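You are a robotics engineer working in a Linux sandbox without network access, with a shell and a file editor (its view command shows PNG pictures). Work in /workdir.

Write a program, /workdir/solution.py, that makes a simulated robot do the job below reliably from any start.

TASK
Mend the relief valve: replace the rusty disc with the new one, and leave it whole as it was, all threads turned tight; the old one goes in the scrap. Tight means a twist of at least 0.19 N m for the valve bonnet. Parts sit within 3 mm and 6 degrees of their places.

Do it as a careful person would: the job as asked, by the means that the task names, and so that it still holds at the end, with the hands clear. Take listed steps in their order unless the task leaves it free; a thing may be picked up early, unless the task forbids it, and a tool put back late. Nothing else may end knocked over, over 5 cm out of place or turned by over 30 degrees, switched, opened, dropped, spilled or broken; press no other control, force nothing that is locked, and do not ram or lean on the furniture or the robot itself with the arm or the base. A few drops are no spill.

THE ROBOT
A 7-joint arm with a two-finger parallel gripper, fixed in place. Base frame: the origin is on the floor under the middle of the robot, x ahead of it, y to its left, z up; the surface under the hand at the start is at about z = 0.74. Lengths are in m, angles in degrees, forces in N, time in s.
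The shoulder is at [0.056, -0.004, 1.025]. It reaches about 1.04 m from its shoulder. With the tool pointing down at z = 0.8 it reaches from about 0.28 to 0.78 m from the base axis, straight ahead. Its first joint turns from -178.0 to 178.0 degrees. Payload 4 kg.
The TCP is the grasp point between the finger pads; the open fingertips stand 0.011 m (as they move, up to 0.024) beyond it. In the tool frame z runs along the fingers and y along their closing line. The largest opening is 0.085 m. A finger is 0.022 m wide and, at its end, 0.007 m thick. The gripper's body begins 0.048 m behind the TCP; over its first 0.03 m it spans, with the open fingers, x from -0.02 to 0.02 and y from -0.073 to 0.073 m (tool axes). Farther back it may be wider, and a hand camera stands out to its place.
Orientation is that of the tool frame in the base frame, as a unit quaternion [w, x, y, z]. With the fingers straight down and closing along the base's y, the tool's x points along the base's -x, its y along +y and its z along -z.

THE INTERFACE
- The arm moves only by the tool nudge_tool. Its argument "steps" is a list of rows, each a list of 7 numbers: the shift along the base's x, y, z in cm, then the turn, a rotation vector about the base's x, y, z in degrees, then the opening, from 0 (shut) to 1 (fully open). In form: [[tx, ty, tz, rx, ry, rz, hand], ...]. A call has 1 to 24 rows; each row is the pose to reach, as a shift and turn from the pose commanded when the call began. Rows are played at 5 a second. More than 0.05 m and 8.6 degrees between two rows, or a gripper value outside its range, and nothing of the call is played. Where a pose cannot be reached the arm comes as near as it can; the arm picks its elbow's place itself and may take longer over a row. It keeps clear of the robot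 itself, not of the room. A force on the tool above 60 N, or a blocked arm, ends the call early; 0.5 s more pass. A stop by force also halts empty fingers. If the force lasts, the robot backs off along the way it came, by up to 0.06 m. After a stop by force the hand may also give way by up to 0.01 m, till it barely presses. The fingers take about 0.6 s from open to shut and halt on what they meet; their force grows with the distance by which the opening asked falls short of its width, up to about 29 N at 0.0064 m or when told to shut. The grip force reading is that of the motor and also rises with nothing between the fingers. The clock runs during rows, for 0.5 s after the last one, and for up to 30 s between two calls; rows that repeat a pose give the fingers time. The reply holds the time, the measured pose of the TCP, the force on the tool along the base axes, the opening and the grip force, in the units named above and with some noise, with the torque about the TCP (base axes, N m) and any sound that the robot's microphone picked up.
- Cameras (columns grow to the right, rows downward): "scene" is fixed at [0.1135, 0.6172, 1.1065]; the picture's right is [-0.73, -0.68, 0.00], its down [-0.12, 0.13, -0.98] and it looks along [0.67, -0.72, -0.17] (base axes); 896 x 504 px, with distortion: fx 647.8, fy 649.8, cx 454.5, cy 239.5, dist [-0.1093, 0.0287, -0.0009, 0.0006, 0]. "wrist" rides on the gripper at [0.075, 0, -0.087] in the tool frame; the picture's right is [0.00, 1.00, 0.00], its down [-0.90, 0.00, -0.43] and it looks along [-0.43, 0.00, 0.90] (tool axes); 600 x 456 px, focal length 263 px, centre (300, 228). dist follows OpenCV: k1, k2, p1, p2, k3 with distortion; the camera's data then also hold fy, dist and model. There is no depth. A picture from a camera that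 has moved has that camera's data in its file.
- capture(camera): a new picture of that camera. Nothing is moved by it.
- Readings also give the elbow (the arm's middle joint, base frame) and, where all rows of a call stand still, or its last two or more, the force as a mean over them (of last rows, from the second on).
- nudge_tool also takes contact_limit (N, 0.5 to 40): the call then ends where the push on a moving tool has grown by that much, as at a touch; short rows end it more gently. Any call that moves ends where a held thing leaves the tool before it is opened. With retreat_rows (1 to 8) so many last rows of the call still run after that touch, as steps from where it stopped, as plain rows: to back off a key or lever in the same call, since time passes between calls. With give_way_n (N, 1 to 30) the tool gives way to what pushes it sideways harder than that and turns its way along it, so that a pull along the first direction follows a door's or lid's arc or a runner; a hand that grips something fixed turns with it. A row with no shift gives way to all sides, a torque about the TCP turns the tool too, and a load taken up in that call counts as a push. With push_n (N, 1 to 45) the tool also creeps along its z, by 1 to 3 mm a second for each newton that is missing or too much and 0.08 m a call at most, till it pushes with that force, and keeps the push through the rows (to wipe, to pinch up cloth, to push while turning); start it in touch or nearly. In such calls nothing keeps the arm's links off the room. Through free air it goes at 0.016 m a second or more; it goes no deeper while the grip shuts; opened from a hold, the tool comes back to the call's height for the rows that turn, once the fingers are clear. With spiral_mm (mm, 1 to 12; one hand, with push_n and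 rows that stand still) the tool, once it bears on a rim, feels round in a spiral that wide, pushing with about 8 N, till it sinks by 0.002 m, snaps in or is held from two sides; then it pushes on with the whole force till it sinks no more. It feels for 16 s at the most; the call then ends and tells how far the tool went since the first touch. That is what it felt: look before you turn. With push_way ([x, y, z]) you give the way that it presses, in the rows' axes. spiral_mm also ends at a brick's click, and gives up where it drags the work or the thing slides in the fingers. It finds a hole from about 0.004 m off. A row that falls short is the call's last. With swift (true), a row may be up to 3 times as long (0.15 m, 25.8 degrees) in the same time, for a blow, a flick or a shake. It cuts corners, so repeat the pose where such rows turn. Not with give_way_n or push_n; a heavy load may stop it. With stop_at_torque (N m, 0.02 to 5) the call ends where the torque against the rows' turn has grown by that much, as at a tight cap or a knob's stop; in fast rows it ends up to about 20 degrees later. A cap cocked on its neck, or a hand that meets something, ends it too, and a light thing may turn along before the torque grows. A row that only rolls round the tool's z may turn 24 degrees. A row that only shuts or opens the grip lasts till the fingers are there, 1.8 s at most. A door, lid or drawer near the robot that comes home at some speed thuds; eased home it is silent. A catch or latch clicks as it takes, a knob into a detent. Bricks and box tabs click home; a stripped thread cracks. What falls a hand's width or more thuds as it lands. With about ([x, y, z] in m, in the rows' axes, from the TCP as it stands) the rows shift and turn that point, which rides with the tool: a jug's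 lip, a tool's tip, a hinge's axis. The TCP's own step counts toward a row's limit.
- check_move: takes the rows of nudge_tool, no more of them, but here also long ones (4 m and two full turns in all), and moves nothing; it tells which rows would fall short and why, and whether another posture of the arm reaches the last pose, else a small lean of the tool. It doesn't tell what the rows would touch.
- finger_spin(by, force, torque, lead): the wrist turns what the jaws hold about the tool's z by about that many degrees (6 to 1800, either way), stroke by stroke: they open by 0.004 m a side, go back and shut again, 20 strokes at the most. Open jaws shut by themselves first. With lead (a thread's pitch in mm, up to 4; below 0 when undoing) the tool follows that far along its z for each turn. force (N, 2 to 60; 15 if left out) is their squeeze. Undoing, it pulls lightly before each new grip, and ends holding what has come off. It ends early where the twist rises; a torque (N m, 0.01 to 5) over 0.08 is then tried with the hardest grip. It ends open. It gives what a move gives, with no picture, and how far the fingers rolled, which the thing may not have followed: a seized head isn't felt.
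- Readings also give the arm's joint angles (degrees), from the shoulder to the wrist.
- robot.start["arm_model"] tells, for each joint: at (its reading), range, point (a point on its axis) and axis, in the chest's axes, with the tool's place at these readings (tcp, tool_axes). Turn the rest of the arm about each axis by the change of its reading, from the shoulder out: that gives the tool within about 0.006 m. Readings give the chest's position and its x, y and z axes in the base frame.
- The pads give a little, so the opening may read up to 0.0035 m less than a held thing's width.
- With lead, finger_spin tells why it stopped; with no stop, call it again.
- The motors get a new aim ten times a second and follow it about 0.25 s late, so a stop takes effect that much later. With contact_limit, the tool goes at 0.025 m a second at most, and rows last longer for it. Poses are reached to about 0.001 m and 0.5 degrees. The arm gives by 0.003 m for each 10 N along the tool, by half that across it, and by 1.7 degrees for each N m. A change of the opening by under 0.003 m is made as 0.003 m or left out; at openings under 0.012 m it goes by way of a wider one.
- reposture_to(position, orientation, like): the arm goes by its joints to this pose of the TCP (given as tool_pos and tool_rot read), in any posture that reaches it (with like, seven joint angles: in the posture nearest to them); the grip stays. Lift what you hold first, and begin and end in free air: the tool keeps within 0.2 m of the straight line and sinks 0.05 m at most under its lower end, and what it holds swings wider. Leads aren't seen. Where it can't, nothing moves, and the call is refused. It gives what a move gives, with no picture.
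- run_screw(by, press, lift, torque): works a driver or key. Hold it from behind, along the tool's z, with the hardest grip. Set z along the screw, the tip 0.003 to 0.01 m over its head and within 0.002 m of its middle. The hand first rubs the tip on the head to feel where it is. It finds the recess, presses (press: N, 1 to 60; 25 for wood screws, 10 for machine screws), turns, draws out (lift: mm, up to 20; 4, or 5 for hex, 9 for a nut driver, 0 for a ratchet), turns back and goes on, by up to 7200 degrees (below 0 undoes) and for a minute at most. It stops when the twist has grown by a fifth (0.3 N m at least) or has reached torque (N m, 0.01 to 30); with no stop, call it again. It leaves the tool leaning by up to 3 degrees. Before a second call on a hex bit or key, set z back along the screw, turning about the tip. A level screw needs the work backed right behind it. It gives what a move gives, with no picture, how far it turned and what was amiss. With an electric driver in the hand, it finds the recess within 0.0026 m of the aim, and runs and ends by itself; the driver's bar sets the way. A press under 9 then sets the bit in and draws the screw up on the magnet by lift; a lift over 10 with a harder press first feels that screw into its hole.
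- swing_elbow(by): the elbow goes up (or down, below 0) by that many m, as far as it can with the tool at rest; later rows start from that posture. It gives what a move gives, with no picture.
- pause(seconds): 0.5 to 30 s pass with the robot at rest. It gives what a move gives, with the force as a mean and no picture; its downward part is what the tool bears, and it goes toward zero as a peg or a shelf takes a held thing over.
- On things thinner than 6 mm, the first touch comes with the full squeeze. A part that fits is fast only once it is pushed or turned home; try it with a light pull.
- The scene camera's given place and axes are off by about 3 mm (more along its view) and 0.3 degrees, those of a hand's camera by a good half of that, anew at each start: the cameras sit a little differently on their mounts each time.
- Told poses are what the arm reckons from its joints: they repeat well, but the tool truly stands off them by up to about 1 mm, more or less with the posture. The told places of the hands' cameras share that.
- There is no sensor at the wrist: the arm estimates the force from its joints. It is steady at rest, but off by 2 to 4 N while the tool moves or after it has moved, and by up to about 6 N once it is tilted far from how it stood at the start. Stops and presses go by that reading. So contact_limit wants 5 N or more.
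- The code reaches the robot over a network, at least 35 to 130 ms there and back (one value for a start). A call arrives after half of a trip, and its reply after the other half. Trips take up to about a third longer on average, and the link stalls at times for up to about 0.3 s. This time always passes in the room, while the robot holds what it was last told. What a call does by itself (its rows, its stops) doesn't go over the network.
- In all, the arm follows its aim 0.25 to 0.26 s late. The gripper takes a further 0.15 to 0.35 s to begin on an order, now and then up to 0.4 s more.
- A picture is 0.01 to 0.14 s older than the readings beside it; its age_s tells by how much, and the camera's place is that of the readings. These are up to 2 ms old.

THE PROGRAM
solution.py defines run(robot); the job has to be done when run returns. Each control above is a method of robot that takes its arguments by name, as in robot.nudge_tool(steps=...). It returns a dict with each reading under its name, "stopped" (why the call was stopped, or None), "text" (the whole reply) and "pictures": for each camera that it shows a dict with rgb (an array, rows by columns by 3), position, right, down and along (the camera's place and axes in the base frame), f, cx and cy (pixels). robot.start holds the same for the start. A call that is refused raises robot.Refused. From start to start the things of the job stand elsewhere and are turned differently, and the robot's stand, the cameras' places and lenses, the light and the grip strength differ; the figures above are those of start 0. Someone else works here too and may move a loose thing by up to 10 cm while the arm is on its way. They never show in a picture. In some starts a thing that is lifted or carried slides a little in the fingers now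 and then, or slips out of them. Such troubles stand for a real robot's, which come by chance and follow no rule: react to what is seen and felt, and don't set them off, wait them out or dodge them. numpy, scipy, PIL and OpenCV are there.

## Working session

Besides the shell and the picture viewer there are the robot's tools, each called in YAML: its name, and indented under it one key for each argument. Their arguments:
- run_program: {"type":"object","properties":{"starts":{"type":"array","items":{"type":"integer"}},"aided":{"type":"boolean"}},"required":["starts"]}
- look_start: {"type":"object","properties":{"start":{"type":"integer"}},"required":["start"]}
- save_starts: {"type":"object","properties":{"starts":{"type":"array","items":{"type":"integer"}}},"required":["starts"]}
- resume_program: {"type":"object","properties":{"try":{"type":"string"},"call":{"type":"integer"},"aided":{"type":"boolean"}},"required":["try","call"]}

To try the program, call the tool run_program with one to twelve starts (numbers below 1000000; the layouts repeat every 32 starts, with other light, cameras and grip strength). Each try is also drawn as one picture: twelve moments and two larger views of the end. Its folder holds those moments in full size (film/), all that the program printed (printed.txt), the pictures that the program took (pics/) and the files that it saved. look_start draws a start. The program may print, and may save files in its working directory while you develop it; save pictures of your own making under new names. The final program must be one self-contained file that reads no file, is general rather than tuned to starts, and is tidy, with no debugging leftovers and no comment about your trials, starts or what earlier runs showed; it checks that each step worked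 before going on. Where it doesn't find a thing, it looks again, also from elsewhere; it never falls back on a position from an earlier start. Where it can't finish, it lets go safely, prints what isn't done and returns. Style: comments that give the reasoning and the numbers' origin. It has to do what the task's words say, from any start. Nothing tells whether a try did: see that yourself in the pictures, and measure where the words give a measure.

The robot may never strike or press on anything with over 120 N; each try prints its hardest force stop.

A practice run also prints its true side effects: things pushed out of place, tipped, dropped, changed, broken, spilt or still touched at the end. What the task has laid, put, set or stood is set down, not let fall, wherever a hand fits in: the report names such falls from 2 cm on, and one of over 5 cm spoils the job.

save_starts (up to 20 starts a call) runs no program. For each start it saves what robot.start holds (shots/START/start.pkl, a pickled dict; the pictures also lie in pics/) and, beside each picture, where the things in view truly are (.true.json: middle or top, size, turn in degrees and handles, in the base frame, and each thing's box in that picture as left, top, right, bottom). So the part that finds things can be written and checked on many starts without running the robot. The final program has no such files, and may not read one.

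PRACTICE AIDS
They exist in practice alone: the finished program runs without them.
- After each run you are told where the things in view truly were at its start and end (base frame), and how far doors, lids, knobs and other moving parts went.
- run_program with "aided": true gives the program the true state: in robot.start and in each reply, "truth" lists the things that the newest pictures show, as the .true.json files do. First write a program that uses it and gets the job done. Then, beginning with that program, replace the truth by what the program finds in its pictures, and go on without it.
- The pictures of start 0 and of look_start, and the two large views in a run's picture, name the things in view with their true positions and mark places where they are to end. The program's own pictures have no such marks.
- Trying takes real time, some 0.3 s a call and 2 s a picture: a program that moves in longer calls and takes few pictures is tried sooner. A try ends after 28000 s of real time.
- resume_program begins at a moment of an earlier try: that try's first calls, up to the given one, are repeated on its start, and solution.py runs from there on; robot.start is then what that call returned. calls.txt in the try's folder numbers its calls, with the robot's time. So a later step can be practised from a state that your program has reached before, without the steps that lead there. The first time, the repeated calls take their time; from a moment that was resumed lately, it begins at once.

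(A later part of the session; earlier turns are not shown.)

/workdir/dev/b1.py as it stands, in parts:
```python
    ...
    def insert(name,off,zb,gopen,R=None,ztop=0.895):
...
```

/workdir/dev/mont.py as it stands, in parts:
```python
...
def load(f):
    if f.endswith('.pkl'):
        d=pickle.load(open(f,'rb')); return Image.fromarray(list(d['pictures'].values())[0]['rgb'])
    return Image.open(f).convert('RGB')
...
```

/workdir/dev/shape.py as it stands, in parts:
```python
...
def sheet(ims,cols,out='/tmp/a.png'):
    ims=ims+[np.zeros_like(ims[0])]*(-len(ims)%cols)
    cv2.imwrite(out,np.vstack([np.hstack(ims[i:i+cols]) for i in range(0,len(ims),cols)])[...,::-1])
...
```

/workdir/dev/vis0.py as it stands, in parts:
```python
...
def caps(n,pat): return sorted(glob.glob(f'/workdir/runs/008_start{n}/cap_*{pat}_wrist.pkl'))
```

View /tmp/a.png

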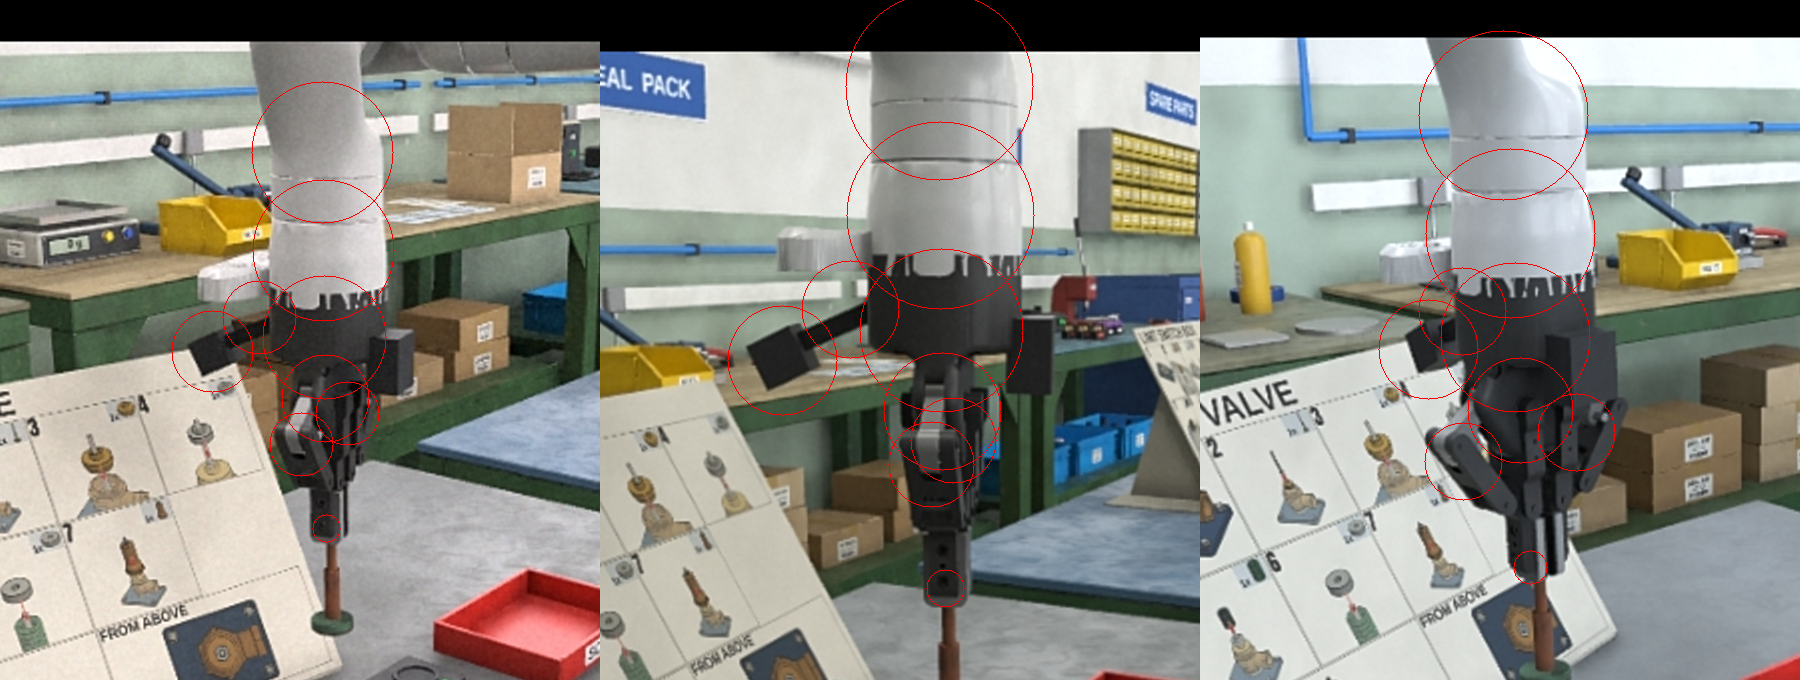

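```bash
cd /workdir && ls && ls dev runs | head -100 && cat dev/base1.py && cat dev/b1.py
```

```text
dev
pics
runs
shots
solution.py
src
start0
dev:
b1.py
base1.py
calib.py
e1.py
e2.py
e3.py
lib0.py
mont.py
shape.py
tune.py
vis0.py

runs:
003_start3
004_start3
005_start3
006_start11
006_start3
007_start0
007_start1
007_start19
007_start2
007_start4
007_start9
008_start0
008_start1
008_start10
008_start12
008_start19
008_start2
008_start4
008_start5
008_start6
008_start7
008_start8
008_start9
import numpy as np, json, pickle, time, builtins
_log=open('log.txt','w',buffering=1)
def print(*a): builtins.print(*a,file=_log)
say=builtins.print
class Abort(Exception): pass
from scipy.spatial.transform import Rotation as Rot
def quat2R(q): return Rot.from_quat([q[1],q[2],q[3],q[0]]).as_matrix()
def R2quat(R):
    q=Rot.from_matrix(R).as_quat(); return [float(x) for x in (q[3],q[0],q[1],q[2])]
def ori(yaw,tilt=0):
    a,t=np.radians([yaw,tilt])
    x=np.array([np.cos(a)*np.cos(t),np.sin(a)*np.cos(t),np.sin(t)]); z=np.array([np.cos(a)*np.sin(t),np.sin(a)*np.sin(t),-np.cos(t)])
    return np.column_stack([x,np.cross(z,x),z])
STD=('clock','tool_pos','tool_rot','contact_force','moment','grip_width','grip_force','joint angles','elbow','chest position','chest axes',"joints allow a turn about the tool's z of")
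class Arm:
    def __init__(s,robot):
        s.r=robot; s.last=robot.start; s.sync(); s.g=min(1,s.last['grip_width']/0.085); s.n=0
    def sync(s):
        s.p=np.array(s.last['tool_pos'],float); s.R=quat2R(s.last['tool_rot'])
    @property
    def pos(s): return np.array(s.last['tool_pos'])
    def show(s,tag):
        l=s.last
        print('==',tag,'t',l['clock'],l['tool_pos'],'err',np.round((s.pos-s.p)*1000,1),'F',l['contact_force'],'M',l['moment'],'w',l['grip_width'],'gf',l['grip_force'],'J',[round(j) for j in l['joint angles']], [x for x in l['text'].split('\n') if not x.split(':')[0] in STD])
    def rows(s,rows,**kw):
        s.last=s.r.nudge_tool(steps=[[float(x) for x in r] for r in rows],**kw)
        st=s.last['stopped'] or ''
        if st and 'as much as was asked' not in st and 'torque grew' not in st:
            s.show('ABORT'); say('ABORT',s.last['clock'],s.last['tool_pos'],st[:60],s.n); s.cap('abort'); s.cap('abort','scene'); s.r.pause(seconds=2); s.cap('abort'); raise Abort
        return s.last
    def go(s,p=None,R=None,g=None,step=0.04,astep=8,hold=0,tag='go',**kw):
        p=s.p if p is None else np.array(p,float); R=s.R if R is None else R
        if g is not None: s.g=g
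        while True:
            d=p-s.p; rv=Rot.from_matrix(R@s.R.T).as_rotvec(degrees=True)
            n=max(1,int(np.ceil(max(np.linalg.norm(d)/step,np.linalg.norm(rv)/astep)-1e-9)))
            m=min(n,24-hold)
            rows=[[*(d*100*k/n),*(rv*k/n),s.g] for k in range(1,m+1)]
            if m==n: rows+= [rows[-1]]*hold
            s.rows(rows,**kw)
            if s.last['stopped']:
                if 'on the row' in s.last['stopped'] and np.linalg.norm(d)>0: s.p=s.p+d*((s.pos-s.p)@d)/(d@d)
                else: s.sync()
                break
            s.p=s.p+d*m/n; s.R=Rot.from_rotvec(rv*m/n,degrees=True).as_matrix()@s.R
            if m==n: break
        s.show(tag)
        return s.last
    def roll(s,deg,dz=0,g=None,rate=23,tag='roll',**kw):
        if g is not None: s.g=g
        n=int(np.ceil(abs(deg)/rate))
        s.rows([[0,0,dz*100*k/n,0,0,deg*k/n,s.g] for k in range(1,n+1)],**kw)
        if s.last['stopped']: s.sync()
        else: s.p=s.p+[0,0,dz]; s.R=Rot.from_euler('z',deg,degrees=True).as_matrix()@s.R
        s.show(tag); return s.last
    def yaw(s): return np.degrees(np.arctan2(s.R[1,0],s.R[0,0]))
    def cap(s,name=None,cam='wrist'):
        r=s.r.capture(camera=cam); s.n+=1
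        pickle.dump({k:v for k,v in r.items()},open(f'cap_{s.n:03d}_{name}_{cam}.pkl','wb'))
        if 'truth' in r: print('truth',name,[(t['name'],t.get('centre'),t.get('tilt'),t.get('yaw')) for t in r['truth'] if 'scrap' not in t['name'] and 'leaf' not in t['name']])
        return r
def things(rep,name): return [t for t in rep['truth'] if t['name']==name]
def head(p): return np.degrees(np.arctan2(p[1],p[0]-0.06))
def tilt_for(p,lim=0.71):
    for t in range(0,60,5):
        w=np.array(p)-0.3095*ori(head(p),t)[:,2]
        if np.linalg.norm(w-[0.06,0,1.025])<lim: return t
    return 60
def run(robot):
    try: run2(robot)
    except Abort: pass
def run2(robot):
    a=Arm(robot)
    V=np.array(things(robot.start,'valve bonnet')[0]['centre'][:2]); h=head(V)
    p0=np.array([0.55,V[1]*0.8,1.08])
    a.go([*a.p[:2],1.10])
    a.last=robot.reposture_to(position=list(p0),orientation=R2quat(ori(head(p0))),like=[head(p0),30,0,70,0,80,0]); a.sync(); a.show('rep')
    r=a.cap('over0'); T={t['name']:t for t in robot.start['truth']+r['truth']}
    for dy in (-0.22,0.22):
        a.go(p0+[-0.03,dy,0],ori(head(p0+[0,dy,0]))); r=a.cap('over'); T.update({t['name']:t for t in r['truth']})
    a.go(p0,ori(head(p0),25)); r=a.cap('over'); T.update({t['name']:t for t in r['truth']})
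    N=np.array(T['new disc']['centre'][:2]); S=np.array(T['scrap']['top'][:2]); L=T.get('relief valve leaflet')
    print('T',T)
    # parking
    def card_d(p):
        if L is None: return 1
        c,s=np.cos(np.radians(L['yaw'])),np.sin(np.radians(L['yaw'])); d=p-L['centre'][:2]
        return np.hypot(max(0,abs(d@[c,s])-0.21),max(0,abs(d@[-s,c])-0.1))
    spots={}
    for name in ['bonnet','upper','spring','lower','guide']:
        best=None
        for x in np.arange(0.42,0.76,0.01):
            for y in np.arange(-0.5,0.55,0.01):
                p=np.array([x,y])
                if np.hypot(x-0.06,y)>0.66 or np.linalg.norm(p-V)<0.14 or np.linalg.norm(p-N)<0.13 or np.linalg.norm(p-S)<0.17 or card_d(p)<0.09 or np.linalg.norm(p-(V*0.42+S*0.58))<0.08: continue
                if any(np.linalg.norm(p-q)<(0.14 if k=='bonnet' else 0.08) for k,q in spots.items()): continue
                c=np.linalg.norm(p-V)
                if best is None or c<best[0]: best=(c,p)
        spots[name]=best[1]
    print(spots)
    R0=ori(h)
    a.go([*V,0.95],R0); a.cap('bon')
    a.roll(-150); a.cap('bon'); a.roll(150); a.roll(120); a.cap('bon'); a.roll(-270)
    zg=0.88
    a.go([*V,zg],g=0.66,step=0.02,hold=1); a.cap('bonlow')
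    tot=0
    for k in range(12):
        a.go(g=0,tag='grip')
        a.roll(300,0.00125,tag='undo'); tot+=300
        if tot>=900:
            z0=a.pos[2]; p0=a.p.copy()
            a.go(a.p+[0,0,0.008],step=0.002,hold=1,tag='pull')
            dz=a.pos[2]-z0; a.go(p0,step=0.002,tag='unpull')
            print('PULL',tot,dz)
            if dz>0.005: break
        a.go(g=0.66,tag='open'); a.roll(-300)
    say('TURNED',tot,end='; ')
    a.go(g=0.66,tag='open'); a.roll(-150); a.cap('loose')
    a.go([*V,0.95])
    a.last=robot.reposture_to(position=[*V,0.95],orientation=R2quat(R0),like=[h,50,0,50,0,80,0]); a.sync(); a.show('rep')
    def fine(p):
        a.go(p,hold=1,step=0.02,tag='fine0')
        for k in range(2):
            e=np.array(p)-a.pos
            if np.hypot(*e[:2])<0.0004: break
            a.go(a.p+e*[1,1,0],hold=1,tag='fine')
    tb=tilt_for([*V,0.985]); print('tilt',tb)
    Rb=ori(h,tb)
    def put(xy,z,gopen,name):
        a.go([*xy,a.p[2]],tag='over',step=0.03); a.cap(name+'_carried')
        a.go([*xy,z+0.008],step=0.03); a.cap(name+'_low')
        a.go([*xy,z-0.008],step=0.001,contact_limit=6,tag='touch')
        say('put',name,round(1000*(a.pos[2]-z),1),end='; ')
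        if name in spots: spots[name]=a.pos[:2]-(gp[0]-V)
        a.go(g=gopen,hold=1,tag='open')
        a.go([*xy,a.p[2]+0.04]); a.cap(name+'_down')
        a.go([*xy,0.93])
    r=a.cap('loose'); zb=things(r,'valve bonnet')[0]['foot_top_z'][0]
    a.go([*V,0.888],Rb,astep=4); a.go(g=0,tag='grip'); gp=[a.pos[:2]]; a.cap('bonnet_grip'); ob=0.888-zb
    a.go([*V,0.90],step=0.003); a.go([*V,0.895+ob],step=0.015); a.cap('bonnet_lift')
    put(spots['bonnet'],0.74+ob,0.8,'bonnet')
    P=[('upper',0.897,0.870,'spring plate'),('spring',0.872,0.837,'valve spring'),('lower',0.850,0.828,'spring plate'),('guide',0.842,0.800,'spindle guide')]
    for name,zg,zb,_ in P:
        a.go([*V,0.93],R0,g=0.62)
        a.go([*V,zg+0.01],step=0.02); a.go([*V,zg],step=0.003,contact_limit=8);a.cap(name+'_pre')
        a.go(g=0,tag='grip '+name); gp[0]=a.pos[:2]; a.cap(name+'_grip')
        a.go([*V,zg+0.01],step=0.003)
        a.go([*V,zg+0.895-zb],step=0.012); a.cap(name+'_lift')
        put(spots[name],zg-zb+0.74,0.62,name)
    a.go([*V,0.93],R0,g=0.4); a.go([*V,0.875],step=0.02); a.cap('old_pre'); a.go(g=0,tag='grip old'); a.cap('old_grip')
    a.go([*V,0.885],step=0.003); a.go([*V,0.96],ori(h,0),step=0.015); a.cap('old_lift')
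    r=a.cap('s',cam='scene')
    S2=S-0.02*S/np.linalg.norm(S)
    a.go([*S2,0.93],step=0.03)
    put(S2,0.875-0.784+0.744,0.4,'old')
    a.go([*V,0.90],R0); a.cap('empty')
    def fetch(name,tname,xy,zoff,gopen,R=None):
        for k in range(3):
            tl=tilt_for([*xy,0.74+zoff+0.05]); RR=ori(head(xy),tl) if R is None else R
            a.go([*a.p[:2],0.93]); a.go([*xy,0.93 if tl==0 else 0.90],RR,g=gopen); r=a.cap(name+'_far')
            c=things(r,tname)
            if not c:
                a.go([*xy,0.74+zoff+0.035]); r=a.cap(name+'_near'); break
            c=min(c,key=lambda t:np.linalg.norm(np.array(t['centre'][:2])-xy))
            if 5<c['tilt']<175 or (name=='upper')!=(c['tilt']>90): say('FALLEN',name,c); raise SystemExit
            if np.linalg.norm(np.array(c['centre'][:2])-xy)>0.0015: say('MOVED',name,xy,c); xy=np.array(c['centre'][:2]); continue
            a.go([*xy,0.74+zoff+0.035]); r=a.cap(name+'_near')
            if not things(r,tname): break
            c=min(things(r,tname),key=lambda t:np.linalg.norm(np.array(t['centre'][:2])-xy))
            if np.linalg.norm(np.array(c['centre'][:2])-xy)>0.0015: say('MOVED2',name,xy,c); xy=np.array(c['centre'][:2]); continue
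            break
        fine([*xy,0.74+zoff]); a.go(g=0,tag='grip '+name); a.cap(name+'_grip2')
        off=a.pos-[*xy,0.74]
        if a.last['grip_width']<0.004: say('MISSED',name); raise Abort
        a.go([*xy,0.74+zoff+0.02],step=0.005); a.cap(name+'_lift2')
        return off
    def insert(name,off,zb,gopen,R=None,ztop=0.895):
        a.go([*a.p[:2],min(ztop,0.87)+off[2]] if name!='new' else [*a.p[:2],0.83+off[2]],step=0.03)
        a.go([*(V+0.08*(a.p[:2]-V)/np.linalg.norm(a.p[:2]-V)),ztop+off[2]],R,step=0.03)
        fine([*V,ztop+off[2]]); a.cap(name+'_above')
        a.go([*a.p[:2],ztop-0.02+off[2]],step=0.0015,contact_limit=7,tag='enter'); a.cap(name+'_enter')
        if not a.last['stopped']: a.go([*a.p[:2],zb-0.004+off[2]],step=0.003,contact_limit=7,tag='seat')
        e=round(1000*(a.pos[2]-off[2]-zb),1); say('SEAT',name,e,end='; ')
        if e>4: a.cap('stuck'); a.cap('stuck','scene'); raise Abort
        a.go(g=gopen,hold=1,tag='open'); a.cap(name+'_seated')
        if name!='bonnet': a.go([*V,0.93],step=0.02); a.cap(name+'_in')
    try:
        off=fetch('new','new disc',N,0.088,0.4)
        tl=np.degrees(np.arccos(min(1,-a.R[2,2])))
        insert('new',off,0.784,0.4,ori(h,tl),0.82)
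        for name,zg,zb,tn in P[::-1]:
            off=fetch(name,tn,spots[name],max(zg-zb,0.0245),0.62,R0)
            insert(name,off,zb,0.62)
        off=fetch('bonnet','valve bonnet',spots['bonnet'],ob,0.8,Rb)
        insert('bonnet',off,0.802,0.66)
    except SystemExit: return
    a.go([*V,0.888],R0,astep=4); a.roll(150)
    for k in range(12):
        a.go(g=0,tag='grip')
        if k==0: a.go(a.p-[0,0,0.001],hold=1,tag='press')
        a.roll(-300,-0.00125,tag='do',rate=23 if k<2 else 13,stop_at_torque=0.3)
        st=a.last['stopped']; a.cap('screw')
        a.go(g=0.66,tag='open')
        if st: break
        a.roll(300)
    a.last=robot.finger_spin(by=180,force=30,torque=0.3,lead=1.5); a.sync(); a.show('spin'); a.g=0.75
    a.go([*V,0.95]); a.cap('end')
```

```bash
cd /workdir && cat dev/vis0.py dev/calib.py dev/shape.py
```

```text
import numpy as np, cv2, pickle, glob
from scipy.spatial.transform import Rotation as Rot
MM=0.001
UP=np.array([0,0,1.])
def unit(v): return v/np.linalg.norm(v)
def quat2R(q): return Rot.from_quat([q[1],q[2],q[3],q[0]]).as_matrix()
def frame_of(axis):
    a=unit(np.cross(axis,[1,0,0] if abs(axis[0])<0.9 else [0,1,0]))
    return np.column_stack([a,np.cross(axis,a),axis])
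class View:
    def __init__(s,pic,tcp,tool,width,mount):
        s.tcp,s.tool,s.width=tcp,tool,width; s.mount(mount)
        s.f=pic['f']; s.c=np.array([pic['cx'],pic['cy']])-0.5
        s.rgb=pic['rgb']; im=s.rgb.astype(np.float32)
        sm=cv2.GaussianBlur(im,(0,0),1.0)
        top=sm[:260:2,::2].reshape(-1,3); m=np.median(top,0)
        for k in range(2):
            q=top/m; ok=np.abs(q/q.mean(1,keepdims=True)-1).max(1)<0.05; m=np.median(top[ok],0) if ok.sum()>100 else m
        s.im=im/m; s.sm=sm/m
        lum=s.im.mean(2); ch=np.dstack([lum,(s.im[...,0]-s.im[...,2])*0.8,(s.im[...,1]-0.5*(s.im[...,0]+s.im[...,2]))*1.0])
        ch=cv2.GaussianBlur(ch,(0,0),0.7)
        s.gx=cv2.Sobel(ch,-1,1,0,scale=1/8); s.gy=cv2.Sobel(ch,-1,0,1,scale=1/8)
        s.grain=float(np.median(np.linalg.norm(s.gx[:260],axis=2)))
    def mount(s,m):
        s.eye=s.tcp+s.tool@m[0]; s.axes=m[1]@s.tool.T
    def cam(s,P): return (P-s.eye)@s.axes.T
    def px(s,P):
        q=s.cam(P); return s.c+s.f*q[...,:2]/np.maximum(q[...,2:],1e-3)
    def ray(s,uv):
        uv=np.asarray(uv,float); d=np.concatenate([(uv-s.c)/s.f,np.ones_like(uv[...,:1])],-1); return d@s.axes
    def ground(s,uv,z):
        d=s.ray(uv); return s.eye+d*(z-s.eye[2])/d[...,2:]
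    def behind_hand(s,P):
        Q=(P-s.tcp)@s.tool; e=(s.eye-s.tcp)@s.tool
        tip=0.0235-0.0125*(s.width/0.085)**2.5
        hid=s.px(P)[:,1]>392
        for x in (0.012,0.004,-0.004,-0.012):
            t=(x-Q[:,0])/(e[0]-Q[:,0]+1e-9); X=Q+t[:,None]*(e-Q); back=tip+0.001-X[:,2]; out=np.abs(X[:,1])-s.width/2+0.0005
            hid|=(t>0)&(t<1)&(back>0)&(out>0)&(out<0.010+0.3*back+np.where(back>0.03,1,0))
        return hid
    def edges(s,P,T,reach):
        uv=s.px(P); t=s.px(P+T*1e-4)-uv; t/=np.linalg.norm(t,axis=1,keepdims=True)+1e-12; n=t[:,::-1]*[1,-1]
        d=np.arange(-reach-0.5,reach+0.51,0.5)
        g=0
        for side in (-1,0,1):
            xy=((uv+side*t)[:,None]+d[None,:,None]*n[:,None]).astype(np.float32)
            g=g+cv2.remap(s.gx,xy,None,cv2.INTER_CUBIC)*n[:,None,:1]+cv2.remap(s.gy,xy,None,cv2.INTER_CUBIC)*n[:,None,1:]
        g=np.linalg.norm(g,axis=2)/3
        mid=g[:,1:-1]; peak=(mid>=g[:,:-2])&(mid>g[:,2:])
        strength=mid**2/(mid**2+(2.5*s.grain+0.008)**2)
        k=np.argmax(peak*np.sqrt(mid)*np.exp(-0.5*(d[1:-1]/(0.6*reach))**2),1); i=np.arange(len(k))
        a,b,c=g[i,k],g[i,k+1],g[i,k+2]
        off=d[k+1]+0.25*np.clip((a-c)/np.minimum(a-2*b+c,-1e-9),-1,1)
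        return n,off,strength[i,k]*peak[i,k]
    def jac(s,P,n):
        q=s.cam(P); J=np.column_stack([n[:,0],n[:,1],-(n*q[:,:2]).sum(1)/q[:,2]])*s.f/q[:,2:]
        return J@s.axes
    def inside(s,P,m=3):
        uv=s.px(P); return (s.cam(P)[:,2]>0.02)&(uv>m).all(1)&(uv<np.array([599,455])-m).all(1)


import re,functools
_a=np.radians(25.46)
NOM=(np.array([0.075,0,-0.088]),np.array([[0,1,0],[-np.cos(_a),0,-np.sin(_a)],[-np.sin(_a),0,np.cos(_a)]]))
@functools.lru_cache(None)
def err_of(n):
    d=pickle.load(open(f'/workdir/shots/{n}/start.pkl','rb')); p=d['pictures']['wrist']; R=quat2R(d['tool_rot'])
    A=Rot.from_matrix([p['right'],p['down'],p['along']]).as_matrix()
    return np.array(p['position'])-d['tool_pos']-R@NOM[0], A.T@NOM[1]@R.T
@functools.lru_cache(None)
def states(run):
    out=[];w=0.085;p=None
    for l in open(run+'/log.txt'):
        if l.startswith('=='): w=float(re.search(r' w (\S+)',l).group(1)); p=eval(re.search(r'\[.*?\]',l).group(0))
        if l.startswith('truth'): out.append((w,p))
    return out
def mk(pic,n,w,mount):
    dp,dR=err_of(n); A=Rot.from_matrix([pic['right'],pic['down'],pic['along']]).as_matrix()
    tool=dR.T@A.T@NOM[1]; tcp=pic['position']-dp-tool@NOM[0]
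    return View(pic,tcp,tool,w,mount or NOM)
def load(f,mount=None):
    run,name=f.rsplit('/',1); n=int(run.split('start')[1])
    d=pickle.load(open(f,'rb')); w,p=states(run)[int(name[4:7])-1]
    v=mk(d['pictures']['wrist'],n,w,mount); v.truth=d.get('truth'); v.name=name[4:-10]; v.logged=p; return v
def loadstart(n):
    d=pickle.load(open(f'/workdir/shots/{n}/start.pkl','rb')); return mk(d['pictures']['wrist'],n,0.085,None)
STARTS=[0,1,2,4,5,6,7,8,9,10,12,19]
def caps(n,pat): return sorted(glob.glob(f'/workdir/runs/008_start{n}/cap_*{pat}_wrist.pkl'))
import sys; sys.path.insert(0,'/workdir/dev')
from vis0 import *
LINES=np.array([[[-10.61, 42.5, 6.0], [-10.7, 42.5, -24.0]], [[7.0, 42.5, 10.77], [-6.0, 42.5, 10.85]], [[9.7, 9.0, -48.0], [9.72, 14.8, -48.0]], [[9.3, 7.0, -48.0], [6.77, 1.5, -48.0]], [[8.2, 15.8, -48.0], [5.0, 16.66, -48.0]]])
def pts(L):
    P=[];T=[];I=[]
    for i,(a,b) in enumerate(L):
        for sg in (1,-1):
            m=np.array([1,sg,1]); n=[16,8,8,8,3][i]
            for t in np.linspace(0,1,n): P.append((a+t*(b-a))*m*MM); T.append(unit((b-a)*m)); I.append((i,t,sg))
    return np.array(P),np.array(T),np.array(I)
def calibrate(views,L=LINES):
    P,T,I=pts(L); x=np.zeros(6); sig=np.array([2*MM]*3+[np.radians(0.3)]*3)
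    G=np.stack(np.meshgrid(*[np.arange(-6,6.1,0.6)*MM]*3),-1).reshape(-1,3); sc=-0.5*(G**2).sum(1)/(0.002**2)*0.003
    for v in views:
        v.mount(NOM); W=v.tcp+P@v.tool.T; n,_,_=v.edges(W,T@v.tool.T,1)
        xy=v.px(W[None]-(G@v.tool.T)[:,None]).astype(np.float32)
        g=np.abs(cv2.remap(v.gx[...,0].copy(),xy,None,cv2.INTER_LINEAR)*n[:,0]+cv2.remap(v.gy[...,0].copy(),xy,None,cv2.INTER_LINEAR)*n[:,1])
        sc+=np.minimum(g,0.15).mean(1)/0.15/len(views)
    x[:3]=G[np.argmax(sc)]
    for reach in (3,2,1.5):
        m=(NOM[0]+x[:3],NOM[1]@Rot.from_rotvec(x[3:]).as_matrix().T)
        H=np.diag(sig**-2.); g=-x/sig**2; res=[]
        for v in views:
            v.mount(m); W=v.tcp+P@v.tool.T; n,off,w=v.edges(W,T@v.tool.T,reach); res.append((off,w))
            J=v.jac(W,n)@v.tool; J=-np.hstack([J,np.cross(P-m[0],J)])
            w=w/(1+(off/(0.4*reach))**2)**2/0.5**2/len(views)
            H+=(J.T*w)@J; g+=(J.T*w)@off
        x+=np.linalg.solve(H,g)
    return (NOM[0]+x[:3],NOM[1]@Rot.from_rotvec(x[3:]).as_matrix().T),x,res
if __name__=='__main__':
    np.set_printoptions(precision=2,suppress=True,linewidth=200)
    VS={n:[loadstart(n)]+([load(f) for f in caps(n,'')[:7]] if n in STARTS else []) for n in range(32)}
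    L=LINES.copy()
    for it in range(3):
        X=[];OFF=[];WW=[]
        for n,vs in VS.items():
            m,x,res=calibrate(vs,L); X.append(x); OFF.append(np.mean([r[0] for r in res],0))
        X=np.array(X); good=np.array([np.mean(np.abs(o)<0.6) for o in OFF])
        print(it,'mean',np.median(X,0)*[1e3,1e3,1e3,57.3,57.3,57.3],'sd',X.std(0)*[1e3,1e3,1e3,57.3,57.3,57.3],good)
        # move the lines by the mean residual and the mean mount shift
        P,T,I=pts(L); v=VS[4][0]; v.mount(NOM); W=v.tcp+P@v.tool.T; n_,_,_=v.edges(W,T@v.tool.T,2); J=v.jac(W,n_)@v.tool
        xm=X[good>0.6].mean(0); o=np.median(OFF,0)-np.hstack([J,np.cross(P-NOM[0],J)])@xm
        for i in range(len(L)):
            k=I[:,0]==i; ax=[0,2,0,0,1][i]; A=np.column_stack([1-I[k,1],I[k,1]])*(J[k,ax]*(I[k,2] if ax==1 else 1))[:,None]
            L[i,:,ax]+=np.linalg.lstsq(A,o[k],rcond=None)[0]/MM
    print(L.round(2).tolist())
    for n,vs in VS.items():
        m,x,res=calibrate(vs,L); print(n,x*[1e3,1e3,1e3,57.3,57.3,57.3],np.median([np.abs(r[0]) for r in res]).round(2), np.std([calibrate([v],L)[1][:3]*1e3 for v in vs],0))
import sys,os; sys.path.insert(0,'/workdir/dev')
from calib import *
np.set_printoptions(precision=2,suppress=True,linewidth=220)
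LINES[:]=[[[-10.62, 42.5, 6.0], [-10.7, 42.5, -24.0]], [[7.0, 42.5, 10.32], [-6.0, 42.5, 10.39]], [[8.91, 9.0, -48.0], [8.91, 14.8, -48.0]], [[8.45, 7.0, -48.0], [5.87, 1.5, -48.0]], [[8.2, 15.81, -48.0], [5.0, 16.59, -48.0]]]
@functools.lru_cache(None)
def mount_of(n,run=None):
    fs=caps(n,'')[:7] if n in STARTS else []
    return calibrate([loadstart(n)]+[load(f) for f in fs],LINES)[0]
class Shape:
    def __init__(s,tubes,rims):
        s.tubes=np.array(tubes,float)*MM; s.rims=np.array(rims,float)*MM
    def hides(s,Q,e,pad=0.7*MM):
        d=e-Q; a=(d[:,:2]**2).sum(1)+1e-12; tm=-(Q[:,:2]*d[:,:2]).sum(1)/a; dz=np.where(np.abs(d[:,2])<1e-9,1e-9,d[:,2])
        hid=np.zeros(len(Q),bool)
        for ri,ro,z0,z1 in s.tubes:
            ta,tb=(z0+pad-Q[:,2])/dz,(z1-pad-Q[:,2])/dz
            t0,t1=np.maximum(np.minimum(ta,tb),0),np.minimum(np.maximum(ta,tb),1)
            r=lambda t:np.linalg.norm(Q[:,:2]+t[:,None]*d[:,:2],axis=1)
            hid|=(t1>t0)&(r(np.clip(tm,t0,t1))<ro-pad)&(np.maximum(r(t0),r(t1))>ri+pad*(ri>0))
        return hid
    def outline(s,view,base,axis,gap=2.5):
        F=frame_of(axis); e=(view.eye-base)@F; step=gap*np.linalg.norm(e)/view.f; Q=[];T=[];K=[]
        for k,(r,z) in enumerate(s.rims):
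            a=np.linspace(0,2*np.pi,max(10,int(2*np.pi*r/step)),endpoint=False); c,sn=np.cos(a),np.sin(a)
            Q.append(np.column_stack([r*c,r*sn,z+0*a])); T.append(np.column_stack([-sn,c,0*a])); K+=[k]*len(a)
        far=np.hypot(*e[:2])
        for k,(_,r,z0,z1) in enumerate(s.tubes):
            if far>1.2*r:
                for sg in (1,-1):
                    a=np.arctan2(e[1],e[0])+sg*np.arccos(r/far); n=int((z1-z0)*far/np.linalg.norm(e-[0,0,z0])/step); z=z0+(np.arange(n)+0.5)*(z1-z0)/max(n,1)
                    Q.append(np.column_stack([0*z+r*np.cos(a),0*z+r*np.sin(a),z])); T.append(np.tile(UP,(n,1))); K+=[100+k]*n
        Q,T,K=np.vstack(Q),np.vstack(T),np.array(K); P=base+Q@F.T
        ok=~s.hides(Q,e)&view.inside(P)&~view.behind_hand(P)
        return P[ok],(T@F.T)[ok],K[ok]
def fit(views,shape,base,axis,sig,frame=np.eye(3),pivot=0.0,reaches=(5,4,3,2,1.5,1.5),dbg=None):
    sig=np.array([*np.multiply(sig[:3],MM),*np.radians(sig[3:])]); x=np.zeros(6); p0=base+axis*pivot; a0=axis
    for reach in reaches:
        H=np.diag(sig**-2.); g=-x/sig**2; good=0;cnt=0; piv=p0+frame@x[:3]
        if dbg is not None: dbg.clear()
        for v in views:
            P,T,K=shape.outline(v,base,axis)
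            if len(P)<8: continue
            n,off,w=v.edges(P,T,reach); J3=v.jac(P,n); J=np.hstack([J3@frame,np.cross(P-piv,J3)@frame])
            w=w/(1+(off/(0.45*reach))**2)**2; good+=w.sum(); cnt+=len(w)
            if dbg is not None: dbg.append((v,P,K,off,w,J3))
            H+=(J.T*w)@J; g+=(J.T*w)@off
        x+=np.linalg.solve(H,g)
        axis=Rot.from_rotvec(frame@x[3:]).apply(a0); base=p0+frame@x[:3]-axis*pivot
    return base,axis,good/max(cnt,1),cnt
SH=dict(
 lower=Shape([(4,15.8,0,9.5),(4,9,9.5,14)],[(16,0.7),(16,9.1),(9.1,10),(9,13.7),(3.8,13.7),(4.2,0)]),
 guide=Shape([(5.8,17.5,0,7),(5.8,22.3,7,16.4),(5.8,10,16.4,26)],[(22.2,7.5),(22.6,16.2),(10.1,17.1),(9.4,26),(5.8,25.3)]),
 spring=Shape([(10,14.1,1,36.5)],[(14.2,2.5),(14,36.6),(9.8,36.7)]),
 new=Shape([(0,13,0,3),(0,14.6,3,8),(0,5.5,8,44.5),(0,3.45,44.5,102.5)],[(14.7,7.5),(5.6,8.3),(5.6,44.2),(3.5,102.2)]),
 bonnet=Shape([(0,27,0,15),(0,21.5,15,92.4),(0,18,92.4,96.8),(0,9,96.8,102),(0,4,102,119)],[(21.5,92.4),(18.1,96.8),(27.3,15),(28.5,0)]),
 body=Shape([(19.6,27.8,40,57),(19.6,23.2,57,67.5)],[(19.6,66.8),(23.3,67.7),(28.1,57.2)]),
)
SH['upper']=SH['lower']; SH['old']=SH['new']
def draw(v,items,S=4,half=60,label=''):
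    uvs=[v.px(sh.outline(v,b,a)[0]) for sh,b,a in items]; allu=np.vstack(uvs)
    c=np.round((allu.min(0)+allu.max(0))/2).astype(int) if len(allu) else np.array([300,228]); o=c-half
    im=cv2.warpAffine(v.rgb,np.array([[S,0,-o[0]*S],[0,S,-o[1]*S]],float),(2*half*S,2*half*S),flags=cv2.INTER_CUBIC)
    for u in allu: cv2.circle(im,tuple(np.round((u-o)*S).astype(int).tolist()),1,(255,0,0),-1)
    cv2.putText(im,label,(3,14),0,0.45,(0,255,255),1); return im
def sheet(ims,cols,out='/tmp/a.png'):
    ims=ims+[np.zeros_like(ims[0])]*(-len(ims)%cols)
    cv2.imwrite(out,np.vstack([np.hstack(ims[i:i+cols]) for i in range(0,len(ims),cols)])[...,::-1])
def trueV(n):
    import json
    for f in glob.glob(f'/workdir/shots/{n}/pics/*.true.json'):
        t=json.load(open(f)); t=t['things'] if isinstance(t,dict) else t
        for k in t:
            if k['name']=='valve bonnet': return np.array(k['centre'][:2])
    for f in caps(n,'')[:5]:
        for k in load(f).truth:
            if k['name']=='valve bonnet': return np.array(k['centre'][:2])
ZB=dict(upper=0.884,spring=0.837,lower=0.828,guide=0.800,old=0.784,new=0.784,bonnet=0.798)
ZG=dict(upper=0.897,spring=0.872,lower=0.850,guide=0.842,old=0.875,new=0.872,bonnet=0.888)
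```

View /workdir/start0/pics/000_scene.png

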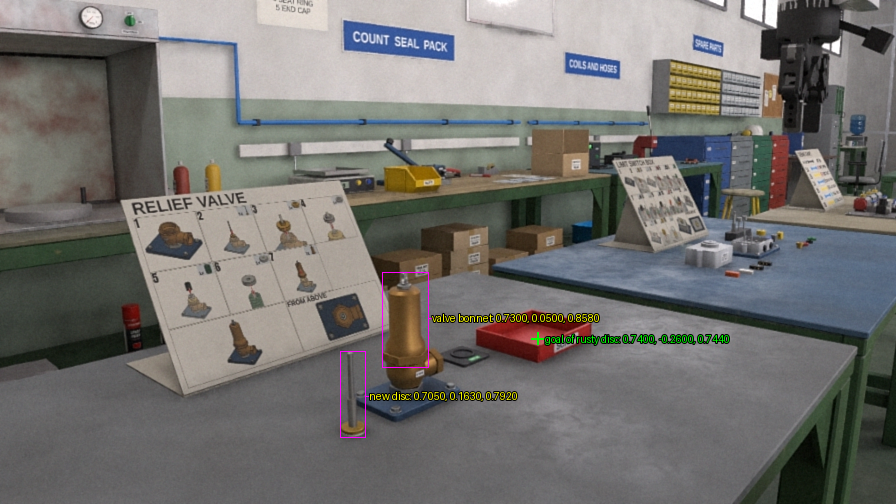

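```bash
cd /workdir && cat dev/mont.py && ls runs/008_start0 runs/008_start0/pics | head -120 && python3 - <<'E'
import sys; sys.path.insert(0,'dev')
from shape import *
ims=[]
for n in (0,1,2):
    for f in caps(n,'')[:4]:
        v=load(f); ims.append(cv2.resize(v.rgb,(480,365)))
sheet(ims,4)
E
```

```text
import sys,pickle
from PIL import Image, ImageDraw
import numpy as np
def load(f):
    if f.endswith('.pkl'):
        d=pickle.load(open(f,'rb')); return Image.fromarray(list(d['pictures'].values())[0]['rgb'])
    return Image.open(f).convert('RGB')
def mont(files,out,cols=3,crop=None,scale=1):
    ims=[load(f) for f in files]
    if crop: ims=[i.crop(crop) for i in ims]
    ims=[i.resize((int(i.width*scale),int(i.height*scale)),Image.LANCZOS) for i in ims]
    w=max(i.width for i in ims);h=max(i.height for i in ims)
    W=Image.new('RGB',(w*cols,h*((len(ims)+cols-1)//cols)))
    for k,(i,f) in enumerate(zip(ims,files)):
        ImageDraw.Draw(i).text((3,3),f.split('/')[-1],fill=(255,255,0))
        W.paste(i,((k%cols)*w,(k//cols)*h))
    W.save(out)
if __name__=='__main__':
    cols=int(sys.argv[2]); scale=float(sys.argv[3]); crop=eval(sys.argv[4])
    mont(sys.argv[5:],sys.argv[1],cols,crop,scale)
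runs/008_start0:
calls.txt
cap_001_over0_wrist.pkl
cap_002_over_wrist.pkl
cap_003_over_wrist.pkl
cap_004_over_wrist.pkl
cap_005_bon_wrist.pkl
cap_006_bon_wrist.pkl
cap_007_bon_wrist.pkl
cap_008_bonlow_wrist.pkl
cap_009_loose_wrist.pkl
cap_010_loose_wrist.pkl
cap_011_bonnet_grip_wrist.pkl
cap_012_bonnet_lift_wrist.pkl
cap_013_bonnet_carried_wrist.pkl
cap_014_bonnet_low_wrist.pkl
cap_015_bonnet_down_wrist.pkl
cap_016_upper_pre_wrist.pkl
cap_017_upper_grip_wrist.pkl
cap_018_upper_lift_wrist.pkl
cap_019_upper_carried_wrist.pkl
cap_020_upper_low_wrist.pkl
cap_021_upper_down_wrist.pkl
cap_022_spring_pre_wrist.pkl
cap_023_spring_grip_wrist.pkl
cap_024_spring_lift_wrist.pkl
cap_025_spring_carried_wrist.pkl
cap_026_spring_low_wrist.pkl
cap_027_spring_down_wrist.pkl
cap_028_lower_pre_wrist.pkl
cap_029_lower_grip_wrist.pkl
cap_030_lower_lift_wrist.pkl
cap_031_lower_carried_wrist.pkl
cap_032_lower_low_wrist.pkl
cap_033_lower_down_wrist.pkl
cap_034_guide_pre_wrist.pkl
cap_035_guide_grip_wrist.pkl
cap_036_guide_lift_wrist.pkl
cap_037_guide_carried_wrist.pkl
cap_038_guide_low_wrist.pkl
cap_039_guide_down_wrist.pkl
cap_040_old_pre_wrist.pkl
cap_041_old_grip_wrist.pkl
cap_042_old_lift_wrist.pkl
cap_043_s_scene.pkl
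cap_044_old_carried_wrist.pkl
cap_045_old_low_wrist.pkl
cap_046_old_down_wrist.pkl
cap_047_empty_wrist.pkl
cap_048_new_far_wrist.pkl
cap_049_new_near_wrist.pkl
cap_050_new_grip2_wrist.pkl
cap_051_new_lift2_wrist.pkl
cap_052_new_above_wrist.pkl
cap_053_new_enter_wrist.pkl
cap_054_new_seated_wrist.pkl
cap_055_new_in_wrist.pkl
cap_056_guide_far_wrist.pkl
cap_057_guide_near_wrist.pkl
cap_058_guide_grip2_wrist.pkl
cap_059_guide_lift2_wrist.pkl
cap_060_guide_above_wrist.pkl
cap_061_guide_enter_wrist.pkl
cap_062_stuck_wrist.pkl
cap_063_stuck_scene.pkl
film
film.png
log.txt
pics
printed.txt
solution.py

runs/008_start0/pics:
000_scene.json
000_scene.png
000_wrist.json
000_wrist.png
004_wrist.json
004_wrist.png
006_wrist.json
006_wrist.png
009_wrist.json
009_wrist.png
011_wrist.json
011_wrist.png
013_wrist.json
013_wrist.png
016_wrist.json
016_wrist.png
020_wrist.json
020_wrist.png
024_wrist.json
024_wrist.png
053_wrist.json
053_wrist.png
056_wrist.json
056_wrist.png
060_wrist.json
060_wrist.png
063_wrist.json
063_wrist.png
066_wrist.json
066_wrist.png
068_wrist.json
068_wrist.png
073_wrist.json
073_wrist.png
079_wrist.json
079_wrist.png
081_wrist.json
081_wrist.png
084_wrist.json
084_wrist.png
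087_wrist.json
087_wrist.png
089_wrist.json
089_wrist.png
094_wrist.json
094_wrist.png
099_wrist.json
```

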